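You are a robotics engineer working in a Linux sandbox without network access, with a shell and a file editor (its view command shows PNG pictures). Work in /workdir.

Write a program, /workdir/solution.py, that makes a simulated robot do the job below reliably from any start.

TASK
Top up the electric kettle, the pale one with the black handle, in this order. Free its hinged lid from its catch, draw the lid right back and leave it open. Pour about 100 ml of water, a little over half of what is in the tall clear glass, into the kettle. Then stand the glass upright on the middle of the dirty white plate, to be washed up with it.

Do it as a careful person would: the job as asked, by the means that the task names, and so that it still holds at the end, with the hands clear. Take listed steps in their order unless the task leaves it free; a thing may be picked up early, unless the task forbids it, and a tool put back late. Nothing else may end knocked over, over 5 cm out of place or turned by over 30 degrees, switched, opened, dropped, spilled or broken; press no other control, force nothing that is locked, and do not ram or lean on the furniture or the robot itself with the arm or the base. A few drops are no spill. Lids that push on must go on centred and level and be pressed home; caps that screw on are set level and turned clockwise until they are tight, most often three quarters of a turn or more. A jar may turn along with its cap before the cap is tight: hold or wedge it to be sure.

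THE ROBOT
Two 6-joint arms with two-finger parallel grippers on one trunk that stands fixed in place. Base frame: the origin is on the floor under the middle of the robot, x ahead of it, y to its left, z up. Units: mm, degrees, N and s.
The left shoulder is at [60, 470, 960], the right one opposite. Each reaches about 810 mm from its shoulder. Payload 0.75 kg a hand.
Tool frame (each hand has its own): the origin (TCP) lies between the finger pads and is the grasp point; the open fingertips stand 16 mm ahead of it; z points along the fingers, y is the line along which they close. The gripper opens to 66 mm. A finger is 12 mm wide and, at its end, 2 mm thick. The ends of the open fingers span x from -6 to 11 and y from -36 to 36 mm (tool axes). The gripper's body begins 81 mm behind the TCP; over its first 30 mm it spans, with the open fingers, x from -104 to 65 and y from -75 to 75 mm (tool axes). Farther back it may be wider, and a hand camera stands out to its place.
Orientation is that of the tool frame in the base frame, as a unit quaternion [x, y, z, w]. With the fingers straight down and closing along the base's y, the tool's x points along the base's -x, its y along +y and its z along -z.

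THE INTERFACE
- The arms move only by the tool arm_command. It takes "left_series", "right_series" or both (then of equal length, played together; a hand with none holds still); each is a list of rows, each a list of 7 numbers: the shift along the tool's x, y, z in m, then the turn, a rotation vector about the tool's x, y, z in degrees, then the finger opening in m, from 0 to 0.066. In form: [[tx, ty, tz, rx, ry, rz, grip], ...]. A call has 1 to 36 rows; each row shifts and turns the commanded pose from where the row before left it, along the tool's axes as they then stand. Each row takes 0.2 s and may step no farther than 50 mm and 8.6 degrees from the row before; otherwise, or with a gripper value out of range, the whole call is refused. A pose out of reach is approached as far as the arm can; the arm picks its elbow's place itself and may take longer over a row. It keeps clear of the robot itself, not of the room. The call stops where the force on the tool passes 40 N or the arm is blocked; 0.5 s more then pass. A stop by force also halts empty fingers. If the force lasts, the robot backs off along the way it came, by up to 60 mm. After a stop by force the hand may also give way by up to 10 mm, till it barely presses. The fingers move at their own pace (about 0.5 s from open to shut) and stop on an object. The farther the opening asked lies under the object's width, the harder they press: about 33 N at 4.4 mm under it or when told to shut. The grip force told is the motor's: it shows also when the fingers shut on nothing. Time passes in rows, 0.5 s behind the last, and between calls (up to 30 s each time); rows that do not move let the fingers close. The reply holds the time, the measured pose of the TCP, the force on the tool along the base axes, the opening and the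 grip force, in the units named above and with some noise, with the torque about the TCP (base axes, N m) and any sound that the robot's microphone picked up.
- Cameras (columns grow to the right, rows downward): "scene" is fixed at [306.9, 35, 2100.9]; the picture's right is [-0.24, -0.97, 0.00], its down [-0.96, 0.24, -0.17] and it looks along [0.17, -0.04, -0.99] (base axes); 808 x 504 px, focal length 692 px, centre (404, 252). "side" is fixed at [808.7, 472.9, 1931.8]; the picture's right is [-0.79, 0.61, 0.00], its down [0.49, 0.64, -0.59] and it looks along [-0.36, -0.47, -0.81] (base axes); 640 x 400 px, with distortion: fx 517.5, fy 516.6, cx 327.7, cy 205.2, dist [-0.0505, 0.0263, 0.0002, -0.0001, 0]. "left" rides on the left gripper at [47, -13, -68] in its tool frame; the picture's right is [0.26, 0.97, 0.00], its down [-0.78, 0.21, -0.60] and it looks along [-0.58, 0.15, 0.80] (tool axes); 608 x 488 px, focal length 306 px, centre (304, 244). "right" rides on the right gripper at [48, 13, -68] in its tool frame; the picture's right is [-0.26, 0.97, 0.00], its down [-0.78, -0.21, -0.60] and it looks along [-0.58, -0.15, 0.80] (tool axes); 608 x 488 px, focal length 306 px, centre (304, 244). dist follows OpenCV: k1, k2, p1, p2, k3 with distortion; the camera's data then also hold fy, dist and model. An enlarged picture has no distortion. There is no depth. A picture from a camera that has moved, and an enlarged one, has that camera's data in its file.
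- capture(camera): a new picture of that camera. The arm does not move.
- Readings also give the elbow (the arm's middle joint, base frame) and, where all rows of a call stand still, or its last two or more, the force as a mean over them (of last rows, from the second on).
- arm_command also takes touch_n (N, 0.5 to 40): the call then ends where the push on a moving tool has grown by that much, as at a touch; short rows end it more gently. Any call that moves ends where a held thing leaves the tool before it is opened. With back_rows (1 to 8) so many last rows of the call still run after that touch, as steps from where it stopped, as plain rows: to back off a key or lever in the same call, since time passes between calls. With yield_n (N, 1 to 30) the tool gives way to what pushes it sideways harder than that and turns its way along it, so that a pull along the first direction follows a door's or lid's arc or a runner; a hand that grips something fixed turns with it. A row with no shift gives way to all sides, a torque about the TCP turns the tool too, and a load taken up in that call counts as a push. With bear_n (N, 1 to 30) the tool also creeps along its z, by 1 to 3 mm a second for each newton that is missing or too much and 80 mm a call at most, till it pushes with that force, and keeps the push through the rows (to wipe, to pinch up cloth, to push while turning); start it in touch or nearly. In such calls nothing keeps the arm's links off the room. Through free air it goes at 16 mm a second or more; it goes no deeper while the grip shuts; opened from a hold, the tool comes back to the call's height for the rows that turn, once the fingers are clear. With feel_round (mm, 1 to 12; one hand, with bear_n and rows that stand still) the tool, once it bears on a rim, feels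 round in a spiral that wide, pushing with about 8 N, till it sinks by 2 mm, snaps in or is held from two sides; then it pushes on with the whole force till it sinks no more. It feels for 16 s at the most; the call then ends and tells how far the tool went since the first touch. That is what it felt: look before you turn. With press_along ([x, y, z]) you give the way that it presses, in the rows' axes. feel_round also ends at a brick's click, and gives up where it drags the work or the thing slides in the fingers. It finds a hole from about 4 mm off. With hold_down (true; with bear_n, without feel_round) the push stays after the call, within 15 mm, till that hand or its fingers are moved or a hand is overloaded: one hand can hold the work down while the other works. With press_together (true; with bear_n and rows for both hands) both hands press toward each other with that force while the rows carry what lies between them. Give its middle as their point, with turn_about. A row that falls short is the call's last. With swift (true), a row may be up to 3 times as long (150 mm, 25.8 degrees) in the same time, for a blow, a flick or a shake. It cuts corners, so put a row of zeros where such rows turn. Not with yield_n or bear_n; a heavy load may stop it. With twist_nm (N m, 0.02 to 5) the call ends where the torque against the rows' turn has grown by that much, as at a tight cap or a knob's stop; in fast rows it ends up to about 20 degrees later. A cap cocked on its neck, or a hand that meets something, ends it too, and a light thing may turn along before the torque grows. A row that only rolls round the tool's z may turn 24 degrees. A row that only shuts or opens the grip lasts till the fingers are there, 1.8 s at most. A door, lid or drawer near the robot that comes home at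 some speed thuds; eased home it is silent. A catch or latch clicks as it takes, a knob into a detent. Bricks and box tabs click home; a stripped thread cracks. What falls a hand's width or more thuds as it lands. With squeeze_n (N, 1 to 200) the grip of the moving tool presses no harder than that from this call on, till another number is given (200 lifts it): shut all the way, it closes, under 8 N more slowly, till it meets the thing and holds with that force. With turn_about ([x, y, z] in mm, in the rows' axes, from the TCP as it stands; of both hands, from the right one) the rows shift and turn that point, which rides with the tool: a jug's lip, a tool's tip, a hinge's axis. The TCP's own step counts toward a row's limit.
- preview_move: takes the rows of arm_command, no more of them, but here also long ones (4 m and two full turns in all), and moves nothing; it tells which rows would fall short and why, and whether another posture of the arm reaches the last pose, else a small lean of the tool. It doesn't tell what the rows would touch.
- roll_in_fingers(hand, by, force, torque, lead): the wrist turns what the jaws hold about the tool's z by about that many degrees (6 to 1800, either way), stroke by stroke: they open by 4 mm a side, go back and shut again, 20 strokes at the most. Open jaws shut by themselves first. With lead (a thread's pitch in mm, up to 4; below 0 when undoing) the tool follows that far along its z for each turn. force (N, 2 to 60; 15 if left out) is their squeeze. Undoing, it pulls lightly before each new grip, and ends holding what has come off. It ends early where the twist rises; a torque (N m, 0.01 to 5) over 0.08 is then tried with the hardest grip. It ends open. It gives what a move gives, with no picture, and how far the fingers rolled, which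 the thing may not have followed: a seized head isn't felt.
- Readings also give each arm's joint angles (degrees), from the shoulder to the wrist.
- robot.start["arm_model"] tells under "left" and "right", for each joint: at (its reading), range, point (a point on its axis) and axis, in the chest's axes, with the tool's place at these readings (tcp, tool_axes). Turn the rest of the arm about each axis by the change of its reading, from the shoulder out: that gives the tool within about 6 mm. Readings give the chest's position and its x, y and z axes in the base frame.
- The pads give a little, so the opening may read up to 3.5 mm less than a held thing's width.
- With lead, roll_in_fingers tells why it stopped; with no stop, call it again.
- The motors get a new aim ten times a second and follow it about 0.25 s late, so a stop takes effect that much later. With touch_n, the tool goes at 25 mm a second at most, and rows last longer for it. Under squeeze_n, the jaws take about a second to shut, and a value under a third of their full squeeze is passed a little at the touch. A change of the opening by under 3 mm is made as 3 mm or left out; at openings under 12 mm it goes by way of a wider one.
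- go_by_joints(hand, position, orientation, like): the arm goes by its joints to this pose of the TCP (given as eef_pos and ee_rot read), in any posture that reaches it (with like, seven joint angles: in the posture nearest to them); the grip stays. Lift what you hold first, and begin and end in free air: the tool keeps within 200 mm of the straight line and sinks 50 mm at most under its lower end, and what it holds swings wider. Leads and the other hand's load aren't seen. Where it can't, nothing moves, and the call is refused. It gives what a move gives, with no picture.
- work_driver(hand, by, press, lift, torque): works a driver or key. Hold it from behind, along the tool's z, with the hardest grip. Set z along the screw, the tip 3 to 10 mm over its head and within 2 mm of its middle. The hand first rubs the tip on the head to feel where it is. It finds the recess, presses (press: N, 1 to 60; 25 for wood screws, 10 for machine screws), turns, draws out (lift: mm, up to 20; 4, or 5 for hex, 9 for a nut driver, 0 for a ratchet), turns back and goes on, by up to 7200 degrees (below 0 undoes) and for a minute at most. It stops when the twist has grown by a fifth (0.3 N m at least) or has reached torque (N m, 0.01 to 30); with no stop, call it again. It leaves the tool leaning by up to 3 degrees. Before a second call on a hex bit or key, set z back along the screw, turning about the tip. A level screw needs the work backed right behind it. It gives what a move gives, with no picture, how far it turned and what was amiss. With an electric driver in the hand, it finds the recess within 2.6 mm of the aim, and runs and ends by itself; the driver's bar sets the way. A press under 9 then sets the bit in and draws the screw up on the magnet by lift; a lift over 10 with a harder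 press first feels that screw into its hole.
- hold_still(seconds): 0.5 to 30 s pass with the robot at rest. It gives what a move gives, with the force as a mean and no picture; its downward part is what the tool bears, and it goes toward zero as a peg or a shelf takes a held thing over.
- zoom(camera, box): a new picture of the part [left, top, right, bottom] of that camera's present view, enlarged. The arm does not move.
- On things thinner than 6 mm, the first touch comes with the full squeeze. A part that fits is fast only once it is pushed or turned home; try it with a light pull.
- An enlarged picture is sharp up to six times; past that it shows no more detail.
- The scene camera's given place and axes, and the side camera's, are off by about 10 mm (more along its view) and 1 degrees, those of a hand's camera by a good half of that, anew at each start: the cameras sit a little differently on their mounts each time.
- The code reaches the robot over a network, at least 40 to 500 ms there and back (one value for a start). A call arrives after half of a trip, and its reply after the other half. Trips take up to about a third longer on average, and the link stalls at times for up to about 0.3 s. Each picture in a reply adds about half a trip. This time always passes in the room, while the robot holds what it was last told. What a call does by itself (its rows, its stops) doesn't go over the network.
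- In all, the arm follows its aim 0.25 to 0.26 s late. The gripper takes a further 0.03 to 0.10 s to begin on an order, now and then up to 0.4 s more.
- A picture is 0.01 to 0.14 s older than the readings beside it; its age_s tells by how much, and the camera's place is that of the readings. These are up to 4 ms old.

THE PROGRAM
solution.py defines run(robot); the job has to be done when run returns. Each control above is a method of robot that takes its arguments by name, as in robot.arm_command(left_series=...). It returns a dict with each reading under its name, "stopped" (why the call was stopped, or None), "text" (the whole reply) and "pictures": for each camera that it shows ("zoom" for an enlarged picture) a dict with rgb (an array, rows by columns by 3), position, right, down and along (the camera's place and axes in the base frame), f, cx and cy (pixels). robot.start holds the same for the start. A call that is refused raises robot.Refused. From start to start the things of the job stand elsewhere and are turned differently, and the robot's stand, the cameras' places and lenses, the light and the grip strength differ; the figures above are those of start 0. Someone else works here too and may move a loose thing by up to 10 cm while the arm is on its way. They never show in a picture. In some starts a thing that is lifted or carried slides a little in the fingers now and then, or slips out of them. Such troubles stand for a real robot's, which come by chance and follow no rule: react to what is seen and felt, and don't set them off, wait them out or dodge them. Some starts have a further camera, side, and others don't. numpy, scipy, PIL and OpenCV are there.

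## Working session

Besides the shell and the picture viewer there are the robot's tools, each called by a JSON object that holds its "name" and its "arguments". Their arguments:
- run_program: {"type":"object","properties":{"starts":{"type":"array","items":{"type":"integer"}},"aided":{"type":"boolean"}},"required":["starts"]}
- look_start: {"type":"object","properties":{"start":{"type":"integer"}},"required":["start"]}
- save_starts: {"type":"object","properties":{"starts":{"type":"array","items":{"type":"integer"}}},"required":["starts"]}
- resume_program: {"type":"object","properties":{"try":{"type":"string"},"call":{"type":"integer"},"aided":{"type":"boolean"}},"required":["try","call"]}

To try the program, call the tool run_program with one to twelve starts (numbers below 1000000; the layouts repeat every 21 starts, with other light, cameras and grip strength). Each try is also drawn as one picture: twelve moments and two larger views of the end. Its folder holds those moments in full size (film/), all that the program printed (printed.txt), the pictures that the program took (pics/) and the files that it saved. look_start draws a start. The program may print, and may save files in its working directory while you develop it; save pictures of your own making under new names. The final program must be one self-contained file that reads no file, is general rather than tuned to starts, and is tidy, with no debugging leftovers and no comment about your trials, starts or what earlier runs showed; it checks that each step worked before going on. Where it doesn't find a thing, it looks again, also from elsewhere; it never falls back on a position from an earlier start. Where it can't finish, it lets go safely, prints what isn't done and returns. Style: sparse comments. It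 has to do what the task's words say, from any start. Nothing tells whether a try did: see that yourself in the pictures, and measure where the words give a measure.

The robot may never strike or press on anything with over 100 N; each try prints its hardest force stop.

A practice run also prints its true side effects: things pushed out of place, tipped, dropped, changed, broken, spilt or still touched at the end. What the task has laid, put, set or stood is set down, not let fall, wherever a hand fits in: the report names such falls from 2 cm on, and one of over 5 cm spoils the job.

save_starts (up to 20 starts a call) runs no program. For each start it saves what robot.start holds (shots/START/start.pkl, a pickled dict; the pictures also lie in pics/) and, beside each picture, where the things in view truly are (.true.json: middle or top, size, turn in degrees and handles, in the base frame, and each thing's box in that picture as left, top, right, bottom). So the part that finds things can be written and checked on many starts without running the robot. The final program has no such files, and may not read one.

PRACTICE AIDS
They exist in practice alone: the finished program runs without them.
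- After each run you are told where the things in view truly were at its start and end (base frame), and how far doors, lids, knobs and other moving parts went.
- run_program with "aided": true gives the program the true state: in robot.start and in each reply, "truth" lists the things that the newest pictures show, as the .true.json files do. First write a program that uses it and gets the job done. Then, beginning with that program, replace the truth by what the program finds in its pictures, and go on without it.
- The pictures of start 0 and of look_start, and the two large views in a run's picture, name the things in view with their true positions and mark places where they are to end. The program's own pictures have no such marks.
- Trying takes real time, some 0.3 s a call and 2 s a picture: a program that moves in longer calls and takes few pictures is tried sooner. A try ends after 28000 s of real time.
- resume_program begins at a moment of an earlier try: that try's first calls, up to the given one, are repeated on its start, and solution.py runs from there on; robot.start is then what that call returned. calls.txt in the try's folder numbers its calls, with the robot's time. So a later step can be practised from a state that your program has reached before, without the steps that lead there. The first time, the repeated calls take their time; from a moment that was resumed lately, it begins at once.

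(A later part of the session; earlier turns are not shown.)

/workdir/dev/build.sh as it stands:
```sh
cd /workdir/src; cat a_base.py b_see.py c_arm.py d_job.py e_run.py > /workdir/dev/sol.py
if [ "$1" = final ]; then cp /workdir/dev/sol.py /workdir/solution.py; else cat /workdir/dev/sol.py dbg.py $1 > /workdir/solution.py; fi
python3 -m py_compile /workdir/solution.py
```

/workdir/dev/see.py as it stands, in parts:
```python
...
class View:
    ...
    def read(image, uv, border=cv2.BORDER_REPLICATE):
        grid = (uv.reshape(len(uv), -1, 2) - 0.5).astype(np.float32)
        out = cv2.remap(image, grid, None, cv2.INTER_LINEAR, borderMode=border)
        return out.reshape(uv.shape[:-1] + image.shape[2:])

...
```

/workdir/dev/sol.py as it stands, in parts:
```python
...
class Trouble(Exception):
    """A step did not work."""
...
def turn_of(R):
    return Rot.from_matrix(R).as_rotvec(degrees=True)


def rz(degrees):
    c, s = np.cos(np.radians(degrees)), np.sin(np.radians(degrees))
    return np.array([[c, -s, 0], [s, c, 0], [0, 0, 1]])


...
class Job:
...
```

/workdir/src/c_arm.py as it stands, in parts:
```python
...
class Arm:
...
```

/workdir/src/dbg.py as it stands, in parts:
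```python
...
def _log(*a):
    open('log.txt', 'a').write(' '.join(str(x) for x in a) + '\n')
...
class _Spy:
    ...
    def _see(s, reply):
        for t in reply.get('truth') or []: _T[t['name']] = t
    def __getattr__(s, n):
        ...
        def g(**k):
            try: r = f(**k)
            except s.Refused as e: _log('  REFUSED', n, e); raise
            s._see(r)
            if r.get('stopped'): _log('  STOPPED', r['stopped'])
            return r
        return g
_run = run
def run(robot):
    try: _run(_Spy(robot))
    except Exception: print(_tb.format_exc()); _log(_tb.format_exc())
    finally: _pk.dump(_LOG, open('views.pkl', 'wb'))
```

```bash
cd /workdir; cat runs/010_start7/log.txt | cut -c1-230
```

```text
calibrate
go_by_joints [  0. -56. 116.   0.  52.   0.]
  REFUSED go_by_joints it found no way there; nothing moved
go_by_joints [  0.1 -37.6 103.4   0.   80.5   0.1]
  -> go_by_joints ('left', array([ -0.2, -36.4, 103.2,   0.2,  81. ,  -0.1]), array([ 2.8, -0. , -4.5]))
go_by_joints [  0. -56. 116.   0.  52.   0.]
  -> go_by_joints ('left', array([  0.7, -55.1, 115.7,  -1.1,  52.6,   1.2]), array([ 2.8,  0.1, -3.2]))
  -> go_by_joints ('left', array([  0.7, -55.1, 115.7,  -1.1,  52.6,   1.2]), array([ 2.8,  0.1, -3.2]))
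set_grip 30
  -> set_grip 30.0
set_grip 66.0
  -> set_grip 65.9
  #1 look left fix [1.4 1.6 0.9] True
  -> calibrate ('left', array([ 56.2, -14. , -77.8]), array([1.4, 1.6, 0.9]))
calibrate
go_by_joints [  0. -56. 116.   0.  52.   0.]
  REFUSED go_by_joints it found no way there; nothing moved
go_by_joints [  0.  -37.6 103.4   0.   80.5  -0.1]
  -> go_by_joints ('right', array([  0.2, -36.5, 103. ,  -0.2,  81.1,   0. ]), array([ 2.1,  0.2, -2.9]))
go_by_joints [  0. -56. 116.   0.  52.   0.]
  -> go_by_joints ('right', array([ -0.3, -55.4, 115.9,   0.4,  52.4,  -0.4]), array([ 2. , -0.1, -3.1]))
  -> go_by_joints ('right', array([ -0.3, -55.4, 115.9,   0.4,  52.4,  -0.4]), array([ 2. , -0.1, -3.1]))
set_grip 30
  -> set_grip 30.0
set_grip 66.0
  -> set_grip 65.9
  #2 look right fix [-0.2 -0.7  6.4] True
  -> calibrate ('right', array([ 57. ,   8.5, -77.5]), array([-0.2, -0.7,  6.4]))
kettle_from_above
  -> kettle_from_above [327.   34.4 910.    0.    0.   36.9   0. ]
plate_from_above
  -> plate_from_above [ 379.6 -373.8  910.     0.     0.     0. ]
see_plate
plate_from_above
  -> plate_from_above [ 379.6 -373.8  910.     0.     0.     0. ]
go_by_joints [ 16.8 -47.2 111.9   0.   91.4   0. ]
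  -> go_by_joints ('right', array([ 16.6, -47.5, 112.6,   0. ,  91.1,   0. ]), array([-0.9, -1. , -3.4]))
  #3 look right fix [-0.5 -0.4  6. ] True
  #4 plate_outline [ 427.2 -372.2  912.3    0.     0.     0. ] sharp 0.49 true=True err [-2.8 -2.2  2.3]
see_glass right
go_by_joints [ 46.6 -37.4 119.8   0.   56.6  -0. ]
  -> go_by_joints ('right', array([ 46.5, -37.4, 119.5,  -0.2,  57.3,   0. ]), array([-0.5, -2.1,  0.4]))
  #5 look right fix [-0.5 -0.5  6.4] True
  #6 glass_outline [ 515.7 -168.4  910.2    0.     0.     0. ] sharp 0.23 true=True err [-3.3 -1.4  0.2] tilt 0
park right
go_by_joints [  0. -56. 116.   0.  52.   0.]
  -> go_by_joints ('right', array([ -0.4, -55.5, 116.9,   0.9,  52.2,  -0.6]), array([ 2.4,  0.9, -9.8]))
see_kettle left
kettle_from_above
  -> kettle_from_above [325.9  34.1 910.    0.    0.   36.7   6.1]
go_by_joints [-54.2 -16.1  92.8   0.   61.3   0. ]
  -> go_by_joints ('left', array([-54.1, -16. ,  93.6,   0.2,  61.1,  -0. ]), array([ 0.5,  1.7, -5.6]))
  #7 look left fix [1.6 1.4 0.9] True
  #8 kettle_outline [360.2  34.2 915.4   0.    0.   35.9   0. ] sharp 0.24 true=True err [-7.  -2.7  5.4] dyaw -1.1 lid -0.0
swing_lid left True
go_by_joints [-59.4  -9.9  90.2   7.1  43.7  -8.2]
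  -> go_by_joints ('left', array([-59.2,  -9.6,  90.5,   7. ,  44.7,  -8.2]), array([ 0.5,  2.3, -8. ]))
settle 2
  -> settle ('left', array([-59.5,  -9.5,  89.9,   7.3,  44. ,  -8.4]), array([ 0.2, -0.8, -1.6]), array([ 0.2, -0.3,  0. ]), 'sag', array([-0.2,  0.1, 10.3]))
  #9 look left fix [1.2 1.9 0.3] True
  #10 kettle_outline [359.4  28.7 915.4   0.    0.   37.7   0. ] sharp 0.13 true=True err [-7.8 -8.2  5.4] dyaw 0.7 lid -0.0
settle 2
  -> settle ('left', array([-60.7,  -4.5,  91.2,  12.6,  37.1, -14.4]), array([-0.5,  0.6,  1.5]), array([0.2, 0.3, 0.2]), 'sag', array([-0.6, -1.1,  3.6]))
  #11 look left fix [0.6 1.7 0.4] True
  #12 kettle_outline [358.5  28.8 917.1   0.    0.   38.5   0. ] sharp 0.09 true=True err [-8.7 -8.   7.1] dyaw 1.5 lid -0.0
settle
  -> settle ('left', array([-60.9,  -4.1,  90.5,  12.2,  37.8, -14.5]), array([-0.1, -0.8, -0.4]), array([ 0.1, -0. ,  0. ]), 'sag', array([-0.5, -1.6,  7.4]))
settle
  -> settle ('left', array([-60.1,   1.2,  89.4,  12. ,  33.8, -14.5]), array([-0.2, -0.6,  0.1]), array([ 0. , -0.3,  0. ]), 'sag', array([ 1.8, -1.2,  8.8]))
set_grip 0
  -> set_grip 23.1
settle 2
  -> settle ('left', array([-29.8,   6.8,  92.5, -91. ,  54.2,  14.6]), array([ 2.7, -0.9, -7.3]), array([0.8, 0.4, 0.7]), 'sag', array([-10.8,   9.2,  44.7]))
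set_grip 50
  -> set_grip 51.5
set_grip 66.0
  -> set_grip 65.9
see_kettle left
kettle_from_above
  -> kettle_from_above [341.4  86.  910.    0.    0.   56.6  72.6]
go_by_joints [ -3.6 -12.1 106.7 -80.4  77.7  19.9]
  -> go_by_joints ('left', array([ -4. , -10.4, 106.7, -80.5,  77.2,  19.9]), array([  7.3,  -2.2, -10.1]))
go_by_joints [-58.9 -23.6  93.2 -22.6  52.2 -13.3]
  -> go_by_joints ('left', array([-58.6, -22.1,  93.8, -22.8,  52.8, -12.9]), array([  4.4,  -5.1, -16.1]))
go_by_joints [-50.6 -23.   98.    0.   62.9   0. ]
  -> go_by_joints ('left', array([-50.9, -22.4,  97.8,  -0.1,  62.9,  -0.3]), array([-0.3, -3.1, -2.3]))
  #13 look left fix [1.9 1.6 0.9] True
  #14 kettle_outline [374.9 103.1 916.5   0.    0.   67.7  82.8] sharp 0.20 true=True err [-5.9 -5.3  6.5] dyaw -1.3 lid 81.9
park left
go_by_joints [  0. -56. 116.   0.  52.   0.]
  REFUSED go_by_joints it found no way there; nothing moved
go_by_joints [-25.4 -39.2 107.    0.   57.5  -0.1]
  -> go_by_joints ('left', array([-25.5, -38. , 106.7,  -0.3,  58. ,   0.4]), array([ 2.8, -2.8, -5.8]))
go_by_joints [  0. -56. 116.   0.  52.   0.]
  -> go_by_joints ('left', array([ -0.1, -55.3, 115.9,  -0.1,  52.3,  -0. ]), array([ 2.6, -0.9, -3.5]))
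  -> go_by_joints ('left', array([ -0.1, -55.3, 115.9,  -0.1,  52.3,  -0. ]), array([ 2.6, -0.9, -3.5]))
pick_up right
see_glass right
go_by_joints [33.5  0.4 83.5  0.  67.2 -0. ]
  -> go_by_joints ('right', array([33.3,  0.6, 84.1,  0.1, 67.3,  0. ]), array([-0.9, -2. , -6.8]))
  #15 look right fix [-0.4 -0.6  6.5] True
  #16 glass_outline [ 518.6 -168.4  909.7    0.     0.     0. ] sharp 0.28 true=True err [-0.4 -1.4 -0.3] tilt 0
grasp right 0
go_by_joints [ 33.2  -8.3 133.3   0.   -6.4  -6.7]
  -> go_by_joints ('right', array([ 33.3,  -6.6, 132.9,  -1.9,  -5.7,  -5. ]), array([  0.1,   1.4, -12.7]))
settle 2
  -> settle ('right', array([ 32.9,  -8. , 133.1,  -4.9,  -6.3,  -2. ]), array([ 0.2, -0. , -1.7]), array([ 0.3, -0.2, -0. ]), 'sag', array([ 1.1, -1. , 13.5]))
  #17 look right fix [ 0.4 -0.7  6.8] True
  #18 glass_outline [ 516.6 -166.6  908.7    0.     0.     0. ] sharp 0.25 true=True err [-2.4  0.4 -1.3] tilt 0
settle 2
  -> settle ('right', array([ 33.6,   2.2, 124.7,   1.6,  -8. ,  -8.2]), array([ 0.7, -0.8,  0.2]), array([-0.3, -0. ,  0. ]), 'sag', array([3.1, 3.3, 8. ]))
  #19 look right fix [ 0.5 -0.6  6.9] True
  #20 glass_outline [ 517.7 -165.5  908.5    0.     0.     0. ] sharp 0.23 true=True err [-1.3  1.5 -1.5] tilt 0
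settle 2
  -> settle ('right', array([ 33.8,   7.1, 119.2,   0.6,  -7.6,  -7.6]), array([-0.4,  0.3, -0.2]), array([-0.1, -0.1,  0.2]), 'sag', array([3.1, 3.3, 8. ]))
  #21 look right fix [ 0.4 -0.5  7. ] True
  #22 glass_outline [ 517.9 -165.8  908.3    0.     0.     0. ] sharp 0.24 true=True err [-1.1  1.2 -1.7] tilt 0
settle 1
  -> settle ('right', array([ 33.5,   7.3, 119.1,  -1.8,  -8.1,  -5.2]), array([0.9, 0.4, 0.7]), array([0.2, 0.3, 0.1]), 'sag', array([ 1.7, -1. ,  5.2]))
settle
  -> settle ('right', array([ 33.5,  13.5, 110.2,  -2.6,  -5.1,  -4.4]), array([-0.1, -0.3, -0.8]), array([0.1, 0. , 0.1]), 'sag', array([3.8, 0.7, 8.6]))
set_grip 0
  -> set_grip 59.5
see_load right
  #23 look right fix [-5.6  1.   3.2] True
  #24 glass_outline [ 517.5 -168.4  909.2   -1.4    1.3    0. ] sharp 0.15 true=True err [-0.8  1.4 -0.9] tilt 0
  -> see_load [(array([ 0.8, -0.5, -3.5]), array([-50.5,  -0.2, -27.1]), 59.5)]
see_load right
  #25 look right fix [-5.6  1.   3.2] False
  #26 glass_outline [ 517.9 -167.7  928.9   -1.2    1.7    0. ] sharp 0.15 true=False err [-0.9  1.8 -0.2] tilt 1
  -> see_load [(array([ 0.5, -0.5, -4.1]), array([-49.7,   0. , -28.5]), 59.4)]
pour right
settle 2
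  -> settle ('right', array([ 46.3,  20.4,  74.3,  17.6,  25.6, -26.4]), array([ 1.3,  2.4, -3. ]), array([ 0.1, -0.2,  0. ]), 'sag', array([-5.4, -3.6, 42.1]))
see_load right
  #27 look right fix [-8.1 -2.4  3.1] True
  #28 glass_outline [ 474.7    2.1 1031.6    3.3   -0.3    0. ] sharp 0.13 true=True err [ 0.3 -0.3 -0.5] tilt 3
  -> see_load [(array([ 3.9, -0.3, -6.8]), array([-49.6,  -0.1, -28.7]), 58.1)]
  #29 level 81.2 ml 167.6
settle 2
  -> settle ('right', array([ 62.3,  24.4,  62.6, -59.5,  44. ,  -9.7]), array([-0. ,  0. ,  1.1]), array([0.5, 3.5, 0.3]), 'sag', array([ 0.7, -3.1, 16.2]))
  #30 look right fix [-0.3 -0.5  6.7] True
  #31 look right fix [-0.1 -0.7  6.6] True
  #32 look right fix [-0.  -0.7  6.6] True
settle 2
  -> settle ('right', array([ 43.8,  22.5,  68.8,  27.7,  34.2, -39.4]), array([ 1.7, -0.7,  0.3]), array([ 0.3, -0.1,  0. ]), 'sag', array([-4.7, -4.7, 48.6]))
see_load right
  #33 look right fix [-0.  -0.7  6.6] False
  #34 glass_outline [ 476.1   -1.8 1038.4   -1.     1.1    0. ] sharp 0.11 true=False err [-0.4  1.5 -0.6] tilt 1
  -> see_load [(array([ 3.3, -0.6, -5.9]), array([-50.3,  -0.4, -27.5]), 58.1)]
  #35 level 65.0 ml 127.1
settle 2
  TROUBLE in settle the right hand is not where it was sent
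  TROUBLE in pour the right hand is not where it was sent
```

View /workdir/runs/010_start7/film.png

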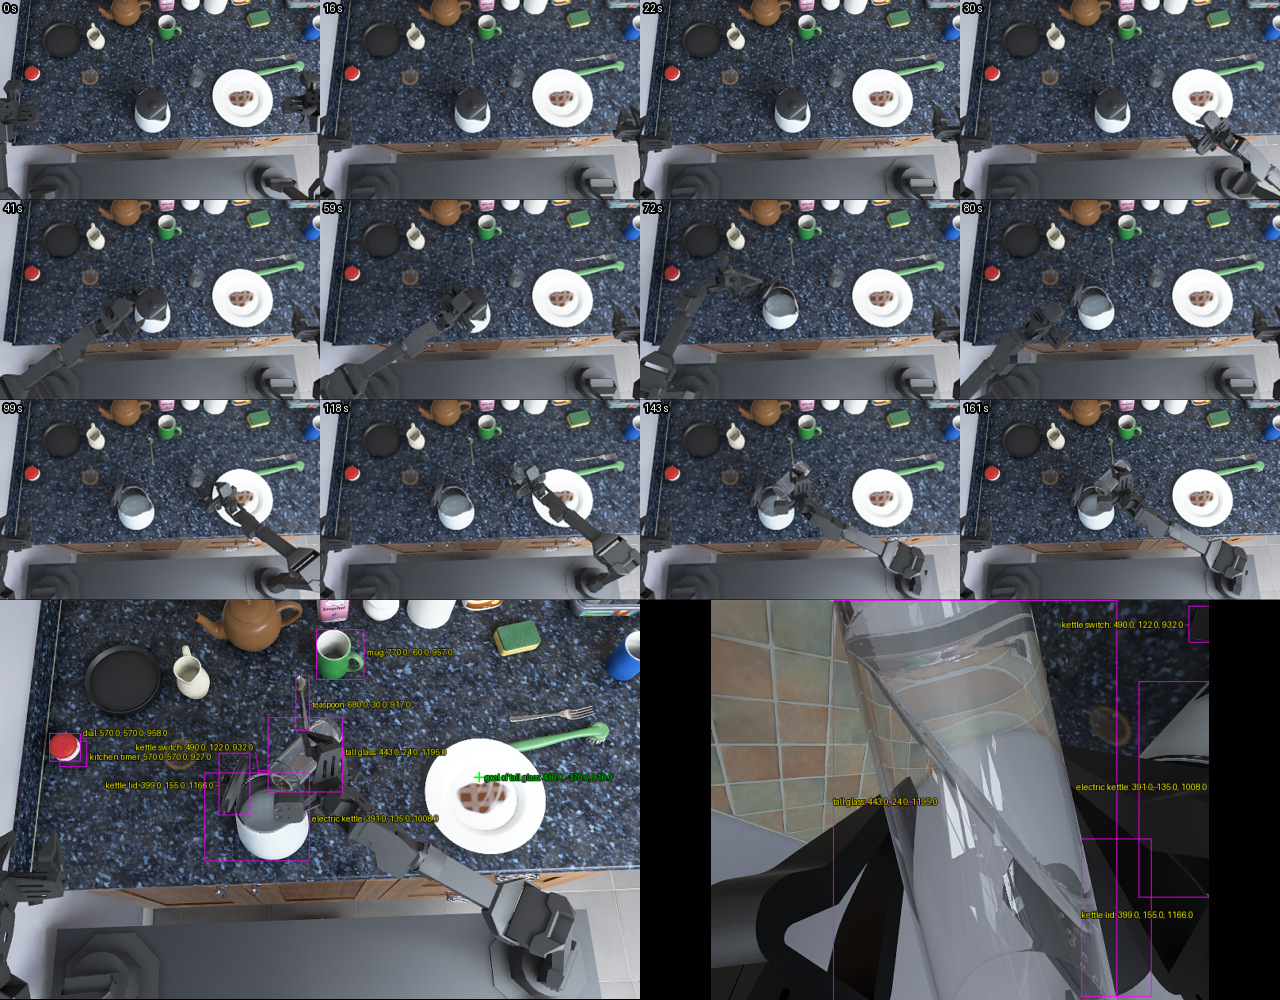

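```bash
cd /workdir; cat runs/010_start3/log.txt | cut -c1-230 | sed -n 20,200p; ls runs/010_start7/film; sed -n 28,75p runs/010_start7/calls.txt | tr '\n' ';'
```

```text
go_by_joints [  0. -56. 116.   0.  52.   0.]
  -> go_by_joints ('right', array([  0.2, -55.2, 115.8,  -0.4,  52.6,   0.4]), array([ 2.4,  0.2, -3.8]))
  -> go_by_joints ('right', array([  0.2, -55.2, 115.8,  -0.4,  52.6,   0.4]), array([ 2.4,  0.2, -3.8]))
set_grip 30
  -> set_grip 30.0
set_grip 66.0
  -> set_grip 66.0
  #2 look right fix [-1.1  0.  -1.1] True
  -> calibrate ('right', array([ 38.6,  16.4, -63.6]), array([-1.1,  0. , -1.1]))
kettle_from_above
  -> kettle_from_above [589.9 270.8 910.    0.    0.  328.5   0. ]
plate_from_above
  -> plate_from_above [ 590.3 -193.7  910.     0.     0.     0. ]
see_plate
plate_from_above
  -> plate_from_above [ 590.2 -193.7  910.     0.     0.     0. ]
go_by_joints [27.5 -3.  77.8  0.  81.2  0. ]
  -> go_by_joints ('right', array([27.4, -3.1, 78.9,  0. , 80.7, -0.1]), array([-0.3, -1.2, -5.3]))
  #3 look right fix [-1.8  0.3 -1.6] True
  #4 plate_outline [ 580.2 -221.1  913.3    0.     0.     0. ] sharp 0.46 true=True err [ 0.2 -1.1  3.3]
see_glass right
go_by_joints [44.9 14.2 68.7 -0.  56.1  0. ]
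  -> go_by_joints ('right', array([44.7, 14.6, 69.2,  0.1, 57. ,  0. ]), array([-0.7, -3.2, -9.5]))
  #5 look right fix [-1.6  0.3 -1.1] True
  #6 glass_outline [556.2  35.1 910.3   0.    0.    0. ] sharp 0.30 true=True err [-2.8  2.1  0.3] tilt 0
park right
go_by_joints [  0. -56. 116.   0.  52.   0.]
  -> go_by_joints ('right', array([  0.5, -55.3, 115.8,  -0.6,  52.4,   0.3]), array([ 2.2,  0.2, -2.7]))
see_kettle left
kettle_from_above
  -> kettle_from_above [589.9 270.6 910.    0.    0.  329.6   0. ]
go_by_joints [-23.6 -11.8  89.2   0.   60.6  -0. ]
  -> go_by_joints ('left', array([-23.4, -11.9,  90.3,   0.2,  60.3,  -0. ]), array([-1.1,  2.1, -6.3]))
  #7 look left fix [ 0.2  0.3 -2. ] True
  #8 kettle_outline [583.  238.5 912.8   0.    0.  326.8   0. ] sharp 0.22 true=True err [-1.3  1.2  2.8] dyaw -3.2 lid -0.0
swing_lid left False
go_by_joints [-19.2   6.5  62.8  -9.8  71.7 105.9]
  -> go_by_joints ('left', array([-19.5,   6.7,  63.8,  -9.3,  71.4, 105.5]), array([-0. , -0.7, -7.4]))
settle 2
  -> settle ('left', array([-19.3,   6.8,  62.7,  -9.7,  71.8, 105.9]), array([ 0.5, -0.2, -1.7]), array([-0.2,  0.1,  0. ]), 'sag', array([-0.3,  0.5, 10.1]))
  #9 look left fix [ 0.8 -0.5 -2.1] True
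  #10 kettle_outline [580.7 239.3 913.    0.    0.  330.9   0. ] sharp 0.19 true=True err [-3.6  2.   3. ] dyaw 0.9 lid -0.0
settle 2
  -> settle ('left', array([-22.2,   7.3,  71.2,  -4.6,  60.6,  99.6]), array([0.1, 0.3, 0.3]), array([0.2, 0. , 0.1]), 'sag', array([-0.3, -0.8,  2.9]))
  #11 look left fix [ 0.5  0.6 -2.6] True
  #12 kettle_outline [582.5 240.1 913.7   0.    0.  330.7   0. ] sharp 0.17 true=True err [-1.8  2.9  3.7] dyaw 0.7 lid -0.0
settle
  -> settle ('left', array([-21.5,   8.2,  69.6,  -6.3,  62.2, 101.4]), array([0.7, 0.1, 0.4]), array([-0.1,  0.1,  0.2]), 'sag', array([1.2, 0.2, 8.3]))
settle
  -> settle ('left', array([-22.1,  13.2,  68.5,  -5.9,  57.5, 101.6]), array([1.4, 0. , 2.2]), array([ 0.7, -0.4, -0.3]), 'sag', array([-1. , -2. ,  0.2]))
settle 2
  -> settle ('left', array([-22.1,  11.2,  73.6, -21.8,  20.4, 115. ]), array([-0. , -1.1, -0.6]), array([-0.2, -0.1, -0.1]), 'sag', array([-0.5, -0.2, 10.9]))
  SOUND ['heard: click']
set_grip 66.0
  -> set_grip 66.0
see_kettle left
kettle_from_above
  -> kettle_from_above [606.2 260.3 910.    0.    0.  330.1   0. ]
go_by_joints [-24.2  -7.3  84.7   0.   60.7   0. ]
  -> go_by_joints ('left', array([-24. ,  -5.3,  84.6,  -0.2,  60.4,   0.4]), array([  7.5,  -2.5, -14.4]))
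  #13 look left fix [ 0.2  0.2 -1.9] True
  #14 kettle_outline [599.  228.2 913.3   0.    0.  329.4   0. ] sharp 0.23 true=True err [-1.3  1.   3.3] dyaw -0.6 lid -0.0
swing_lid left False
go_by_joints [-21.2  10.4  57.5  -6.5  72.5 101. ]
  -> go_by_joints ('left', array([-21.4,  10.7,  58.1,  -6.2,  72.5, 101. ]), array([ 0.2, -0.7, -7.8]))
settle 2
  -> settle ('left', array([-21.2,  10.8,  57.1,  -6.8,  72.3, 101.3]), array([ 1.9, -0.8, -0.5]), array([ 0. ,  0.3, -0. ]), 'sag', array([-1.8,  1.8, 11.4]))
  #15 look left fix [ 0.4 -0.3 -2.1] True
  #16 kettle_outline [598.2 229.2 913.3   0.    0.  333.    0. ] sharp 0.18 true=True err [-2.1  2.   3.3] dyaw 3.0 lid -0.0
settle 2
  -> settle ('left', array([-23.5,  11.6,  65.3,  -2.2,  62.2,  95.7]), array([-0.3,  0.4, -0. ]), array([ 0.6, -0. ,  0.1]), 'sag', array([-1.1, -0.2,  3.5]))
  #17 look left fix [-0.4  1.7 -3.1] True
  #18 kettle_outline [601.7 230.3 912.3   0.    0.  333.    0. ] sharp 0.13 true=True err [1.4 3.  2.3] dyaw 3.0 lid -0.0
settle
  -> settle ('left', array([-22.3,  13.5,  62.4,  -5. ,  65.1,  98.8]), array([-0.1, -0.3, -0.7]), array([-0.2, -0. ,  0.2]), 'sag', array([0.5, 0.7, 7.3]))
settle
  -> settle ('left', array([-22.6,  18.6,  60.1,  -4.8,  61.2,  98.9]), array([0.9, 0. , 3.5]), array([ 0.8, -0.4, -0.1]), 'sag', array([ 3.1, -3.2, -3.7]))
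settle 2
  -> settle ('left', array([-22.5,  16.4,  65.9, -16.3,  23. , 109.3]), array([ 1.4, -2. , -0.3]), array([ 0.1,  0.3, -0.1]), 'sag', array([-9.1,  4.7, 28.7]))
  SOUND ['heard: click']
set_grip 66.0
  -> set_grip 66.0
see_kettle left
kettle_from_above
  -> kettle_from_above [632.  245.3 910.    0.    0.  331.8   0. ]
go_by_joints [-24.4  -1.6  78.2   0.   61.5   0. ]
  -> go_by_joints ('left', array([-24.4,   0.5,  78.8,   0.1,  61.3,   0.3]), array([  6.3,  -2.2, -21.9]))
  #19 look left fix [ 0.1  0.2 -2. ] True
  #20 kettle_outline [621.  214.5 912.5   0.    0.  335.5   0. ] sharp 0.24 true=True err [-4.8  1.2  2.5] dyaw 3.5 lid -0.0
swing_lid left False
go_by_joints [-24.9   9.   63.3   0.1  61.6  91.7]
  -> go_by_joints ('left', array([-24.8,   9.4,  63.8,   0.1,  61.8,  91.7]), array([ 0.2,  0.6, -8.6]))
settle 2
  -> settle ('left', array([-25. ,   9.5,  62.8,   0.3,  61.6,  91.7]), array([ 1.6, -0.5, -0.9]), array([-0.1, -0.2, -0.1]), 'sag', array([-2.3, -0.1, 15.2]))
  #21 look left fix [ 0.5 -0.2 -2.1] True
  #22 kettle_outline [623.6 215.2 914.3   0.    0.  332.2   0. ] sharp 0.19 true=True err [-2.2  1.8  4.3] dyaw 0.2 lid -0.0
settle 2
  -> settle ('left', array([-23.4,  13.4,  65.9,  -3.6,  55. ,  97.3]), array([-0.4, -1.2, -2.7]), array([-0.5,  0.2, -0.1]), 'sag', array([-0.5, -0.1,  8.1]))
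  #23 look left fix [ 0.3 -0.2 -2.1] True
  #24 kettle_outline [623.1 214.2 914.7   0.    0.  333.    0. ] sharp 0.15 true=True err [-2.8  0.8  4.7] dyaw 1.0 lid -0.0
settle
  -> settle ('left', array([-23.9,  13.4,  65.6,  -2.3,  54.6,  95.4]), array([ 1.4, -0.9, -0.8]), array([ 0.1, -0.2,  0.2]), 'sag', array([-2.8,  0.6, 14.3]))
settle
  -> settle ('left', array([-24.2,  19.2,  61.6,  -1.9,  52.1,  95.3]), array([ 0.6, -0.4,  4.4]), array([ 0.8, -0.3, -0. ]), 'sag', array([ 1.3, -1.2, -1.6]))
settle 2
  -> settle ('left', array([-24.2,  22.5,  57.3,  -5.3,  24.1,  97.5]), array([ 3.1, -1.7, -5.2]), array([-0.2, -0.2,  0.1]), 'sag', array([-7.5,  1.2, 22.9]))
  SOUND ['heard: click']
set_grip 66.0
  -> set_grip 66.0
see_kettle left
kettle_from_above
  -> kettle_from_above [651.1 235.5 910.    0.    0.  333.3   0. ]
go_by_joints [-24.6   1.8  74.1   0.   62.   -0. ]
  -> go_by_joints ('left', array([-24.5,   4.2,  73.8,  -0.1,  62. ,   0.4]), array([  8.1,  -3.5, -18. ]))
  #25 look left fix [ 0.2  0.2 -2. ] True
  #26 kettle_outline [641.7 204.2 913.2   0.    0.  327.2   0. ] sharp 0.24 true=True err [-2.7  0.7  3.2] dyaw -6.8 lid -0.0
swing_lid left False
go_by_joints [-20.5  15.3  54.3 -10.   65.3 104.8]
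  -> go_by_joints ('left', array([-20.6,  15.5,  55.3,  -9.9,  65.2, 104.4]), array([-0.2, -0.4, -9.2]))
settle 2
  -> settle ('left', array([-20.3,  15.9,  54.3, -10.5,  65.3, 105.2]), array([ 2. , -0.6, -5.7]), array([-0.5,  0.5,  0.2]), 'sag', array([-3.7,  2.3, 12.5]))
  #27 look left fix [ 0.4 -0.3 -2. ] True
  #28 kettle_outline [641.8 204.3 913.8   0.    0.  330.6   0. ] sharp 0.18 true=True err [-2.6  0.8  3.8] dyaw -3.4 lid -0.0
settle 2
  -> settle ('left', array([-23.1,  18.3,  58.5,  -4.9,  57.5,  99. ]), array([-0.3, -0.9, -2.1]), array([-0.7, -0. ,  0.1]), 'sag', array([-0.6, -1.5,  8. ]))
  #29 look left fix [ 0.4 -0.2 -2.2] True
  #30 kettle_outline [641.5 204.9 913.9   0.    0.  333.8   0. ] sharp 0.16 true=True err [-2.9  1.4  3.9] dyaw -0.2 lid -0.0
settle
  -> settle ('left', array([-24.3,  18.4,  59. ,  -1.4,  56.9,  94.3]), array([ 0.9, -0.9, -5.1]), array([-0.7,  0.1,  0. ]), 'sag', array([-3.9,  3.4, 19.3]))
settle
  -> settle ('left', array([-24.3,  24.3,  53.5,  -1.1,  55.2,  94.4]), array([0.2, 1.4, 5.3]), array([ 0.7, -0.1, -0.3]), 'sag', array([ 0.8, -3.8, -0.3]))
settle 2
  -> settle ('left', array([-24.3,  28.2,  47.8,  -3.6,  28.1,  95.9]), array([ 2.6, -0.5, -2.8]), array([-0.4,  0.3,  0. ]), 'sag', array([-6.5,  4. , 29.1]))
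  SOUND ['heard: click']
set_grip 66.0
  -> set_grip 66.0
see_kettle left
kettle_from_above
  -> kettle_from_above [669.  224.5 910.    0.    0.  334.6   0. ]
go_by_joints [-24.8   6.6  67.9   0.   63.5   0. ]
  -> go_by_joints ('left', array([-24.6,   9. ,  67.8,  -0.2,  63.3,   0.4]), array([  8.5,  -2.6, -20.6]))
  #31 look left fix [ 0.1  0.2 -2. ] True
  #32 kettle_outline [659.5 194.1 913.4   0.    0.  342.9   0. ] sharp 0.24 true=True err [-2.6  1.   3.4] dyaw 7.9 lid -0.0
Traceback (most recent call last):
  File "solution.py", line 1329, in run
    try: _run(_Spy(robot))
         ~~~~^^^^^^^^^^^^^
  File "solution.py", line 1254, in run
    job.work()
    ~~~~~~~~^^
  File "solution.py", line 1230, in work
    self.open_lid()
    ~~~~~~~~~~~~~^^
  File "solution.py", line 1052, in open_lid
    _, mover, pinch, parts = plans[0]
                             ~~~~~^^^
IndexError: list index out of range

00_0s.png
01_16s.png
02_22s.png
03_30s.png
04_41s.png
05_59s.png
06_72s.png
07_80s.png
08_99s.png
09_118s.png
10_143s.png
11_161s.png
28 26.2 s go_by_joints;29 27.0 s arm_command;30 27.1 s capture;31 29.0 s go_by_joints;32 29.8 s arm_command;33 29.9 s capture;34 32.5 s go_by_joints;35 32.6 s capture;36 33.1 s capture;37 33.3 s zoom;38 36.8 s go_by_joints;39 37.6 s arm_command;40 37.8 s capture;41 40.8 s go_by_joints;42 42.0 s arm_command;43 42.8 s arm_command;44 43.6 s arm_command;45 44.5 s arm_command;46 45.3 s arm_command;47 45.4 s capture;48 47.6 s arm_command;49 48.4 s arm_command;50 49.2 s arm_command;51 49.3 s capture;52 51.1 s arm_command;53 51.9 s arm_command;54 52.7 s arm_command;55 54.9 s arm_command;56 55.7 s arm_command;57 58.7 s arm_command;58 60.1 s arm_command;59 65.9 s arm_command;60 66.7 s arm_command;61 67.5 s arm_command;62 68.2 s arm_command;63 69.0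 s arm_command;64 70.4 s arm_command;65 72.4 s arm_command;66 73.8 s arm_command;67 73.9 s capture;68 74.4 s capture;69 74.5 s zoom;70 77.1 s go_by_joints;71 79.0 s go_by_joints;72 80.2 s go_by_joints;73 81.0 s arm_command;74 81.1 s capture;75 85.8 s go_by_joints;
```

View /workdir/runs/010_start3/film.png

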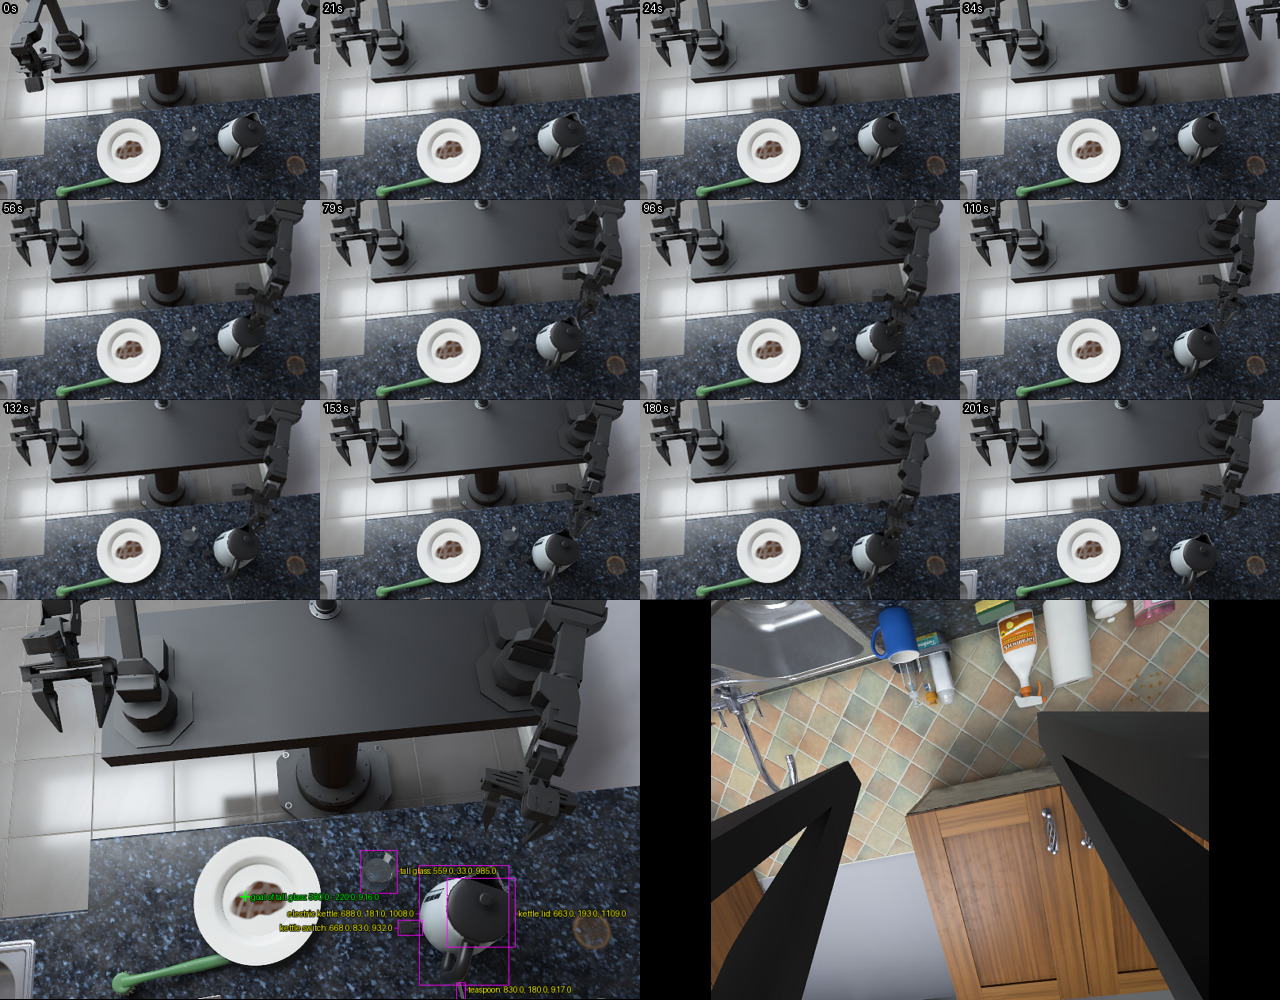

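```bash
cd /workdir; python3 - <<'E'
s=open('src/dbg.py').read()
s=s.replace("_run = run\n","""_REC = []; _FINE = [False]
_send = Arm.send
def _s2(self, poses, **o):
    for part in ([[p] for p in poses] if _FINE[0] else [poses]):
        try: _send(self, part, **o)
        finally:
            _REC.append(dict(arm=self.name, sent=self.sent, q=self.q.copy(), p=self.p, R=self.R, load=self.load, n=len(part), force=_LAST[0][self.name + '_force'], fine=_FINE[0], T=dict(_T), fix=self.fix))
        if _FINE[0] and 'electric kettle' in _T:
            k = _T['electric kettle']
            _log('    row', self.p - self.goal[0], turn_of(self.goal[1].T @ self.R), 'F', _LAST[0][self.name + '_force'], 'open', self.opening, 'kettle', np.array(k['centre'][:2]) - 28.5 * rz(k['yaw'])[:2, 0], k['centre'][2], k['yaw'], k.get('tilt'), 'lid', _T['kettle lid']['now'], 'q', self.q)
Arm.send = _s2
_LAST = [None]
_run = run
""")
s=s.replace("            s._see(r)\n","            s._see(r)\n            if 'left_force' in r: _LAST[0] = r\n")
s=s.replace("finally: _pk.dump(_LOG, open('views.pkl', 'wb'))","finally: _pk.dump(_LOG, open('views.pkl', 'wb')); _pk.dump(_REC, open('rec.pkl', 'wb'))")
open('src/dbg.py','w').write(s)
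E
cat > dev/x_lid.py <<'E'
_sw = Job.swing_lid
def _sw2(self, *a):
    _FINE[0] = True
    _sw(self, *a)
    _FINE[0] = False
    raise Trouble('test end')
Job.swing_lid = _sw2
E
sh dev/build.sh /workdir/dev/x_lid.py
```

```text
(no output)
```

{"name": "run_program", "arguments": {"starts": [7,3], "aided": true}}

```text
start 7: the program ran to its end; ended at 51 s after 58 calls; force stops 0; side effects: none; picture: runs/011_start7/film.png
truly, at the start (base frame, mm): kettle lid middle [367.0, 38.0, 1109.0], turned to -0.0 degrees (shut 0.0, open 82.0); tall glass middle [519.0, -167.0, 985.0], turned 144.0 degrees; electric kettle middle [390.0, 54.0, 1008.0], turned 37.0 degrees; plate top [430.0, -370.0, 916.0], turned -90.0 degrees; dinner plate middle [430.0, -370.0, 922.0], turned -90.0 degrees; dial middle [570.0, 570.0, 958.0], turned to 0.0 degrees (shut 0.0, open 355.0); dish brush middle [560.0, -555.0, 930.0], turned -82.0 degrees; kitchen timer middle [570.0, 570.0, 927.0], turned -65.0 degrees; fork middle [625.0, -555.0, 921.0], turned -87.0 degrees; cutlery drawer middle [489.0, -468.0, 774.0], slid to 0.0 (shut 0.0, open 420.0)
truly, at the end (base frame, mm): kettle lid middle [367.0, 38.0, 1109.0], turned to -0.0 degrees (shut 0.0, open 82.0); tall glass middle [519.0, -167.0, 985.0], turned 144.0 degrees; electric kettle middle [390.0, 54.0, 1008.0], turned 37.0 degrees; plate top [430.0, -370.0, 916.0], turned -90.0 degrees; kettle switch middle [468.0, -8.0, 932.0], turned to -0.0 degrees (shut 0.0, open 14.0); dinner plate middle [430.0, -370.0, 922.0], turned -90.0 degrees; dish brush middle [560.0, -555.0, 930.0], turned -82.0 degrees; teaspoon middle [680.0, 30.0, 917.0], turned 5.0 degrees
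truly, parts that move: kettle lid turns from 0 (shut) to 82 (open) degrees: -0 at the start, -0 to -0 on the way, -0 at the end; dial turns from 0 (shut) to 355 (open) degrees: 0 at the start, 0 to 0 on the way, 0 at the end; cutlery drawer slides from 0 (shut) to 420 (open) mm: 0 at the start, 0 to 0 on the way, 0 at the end; kettle switch turns from 0 (shut) to 14 (open) degrees: -0 at the start, -0 to -0 on the way, -0 at the end
Not done: test end

start 3: the program ran to its end; ended at 102 s after 118 calls; force stops 0; side effects: none; picture: runs/011_start3/film.png
truly, at the start (base frame, mm): kettle lid middle [585.0, 238.0, 1109.0], turned to -0.0 degrees (shut 0.0, open 82.0); tall glass middle [559.0, 33.0, 985.0], turned 123.0 degrees; electric kettle middle [609.0, 223.0, 1008.0], turned -30.0 degrees; plate top [580.0, -220.0, 916.0], turned -90.0 degrees; dinner plate middle [580.0, -220.0, 922.0], turned -90.0 degrees
truly, at the end (base frame, mm): kettle lid middle [604.0, 225.0, 1109.0], turned to -0.0 degrees (shut 0.0, open 82.0); tall glass middle [559.0, 33.0, 985.0], turned 123.0 degrees; electric kettle middle [628.0, 210.0, 1008.0], turned -29.0 degrees; plate top [580.0, -220.0, 916.0], turned -90.0 degrees; kettle switch middle [602.0, 114.0, 932.0], turned to 0.0 degrees (shut 0.0, open 14.0); teaspoon middle [830.0, 180.0, 917.0], turned 5.0 degrees
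truly, parts that move: kettle lid turns from 0 (shut) to 82 (open) degrees: -0 at the start, -0 to 68.9 on the way, -0 at the end; kettle switch turns from 0 (shut) to 14 (open) degrees: -0 at the start, -0 to -0 on the way, 0 at the end
Not done: test end
```

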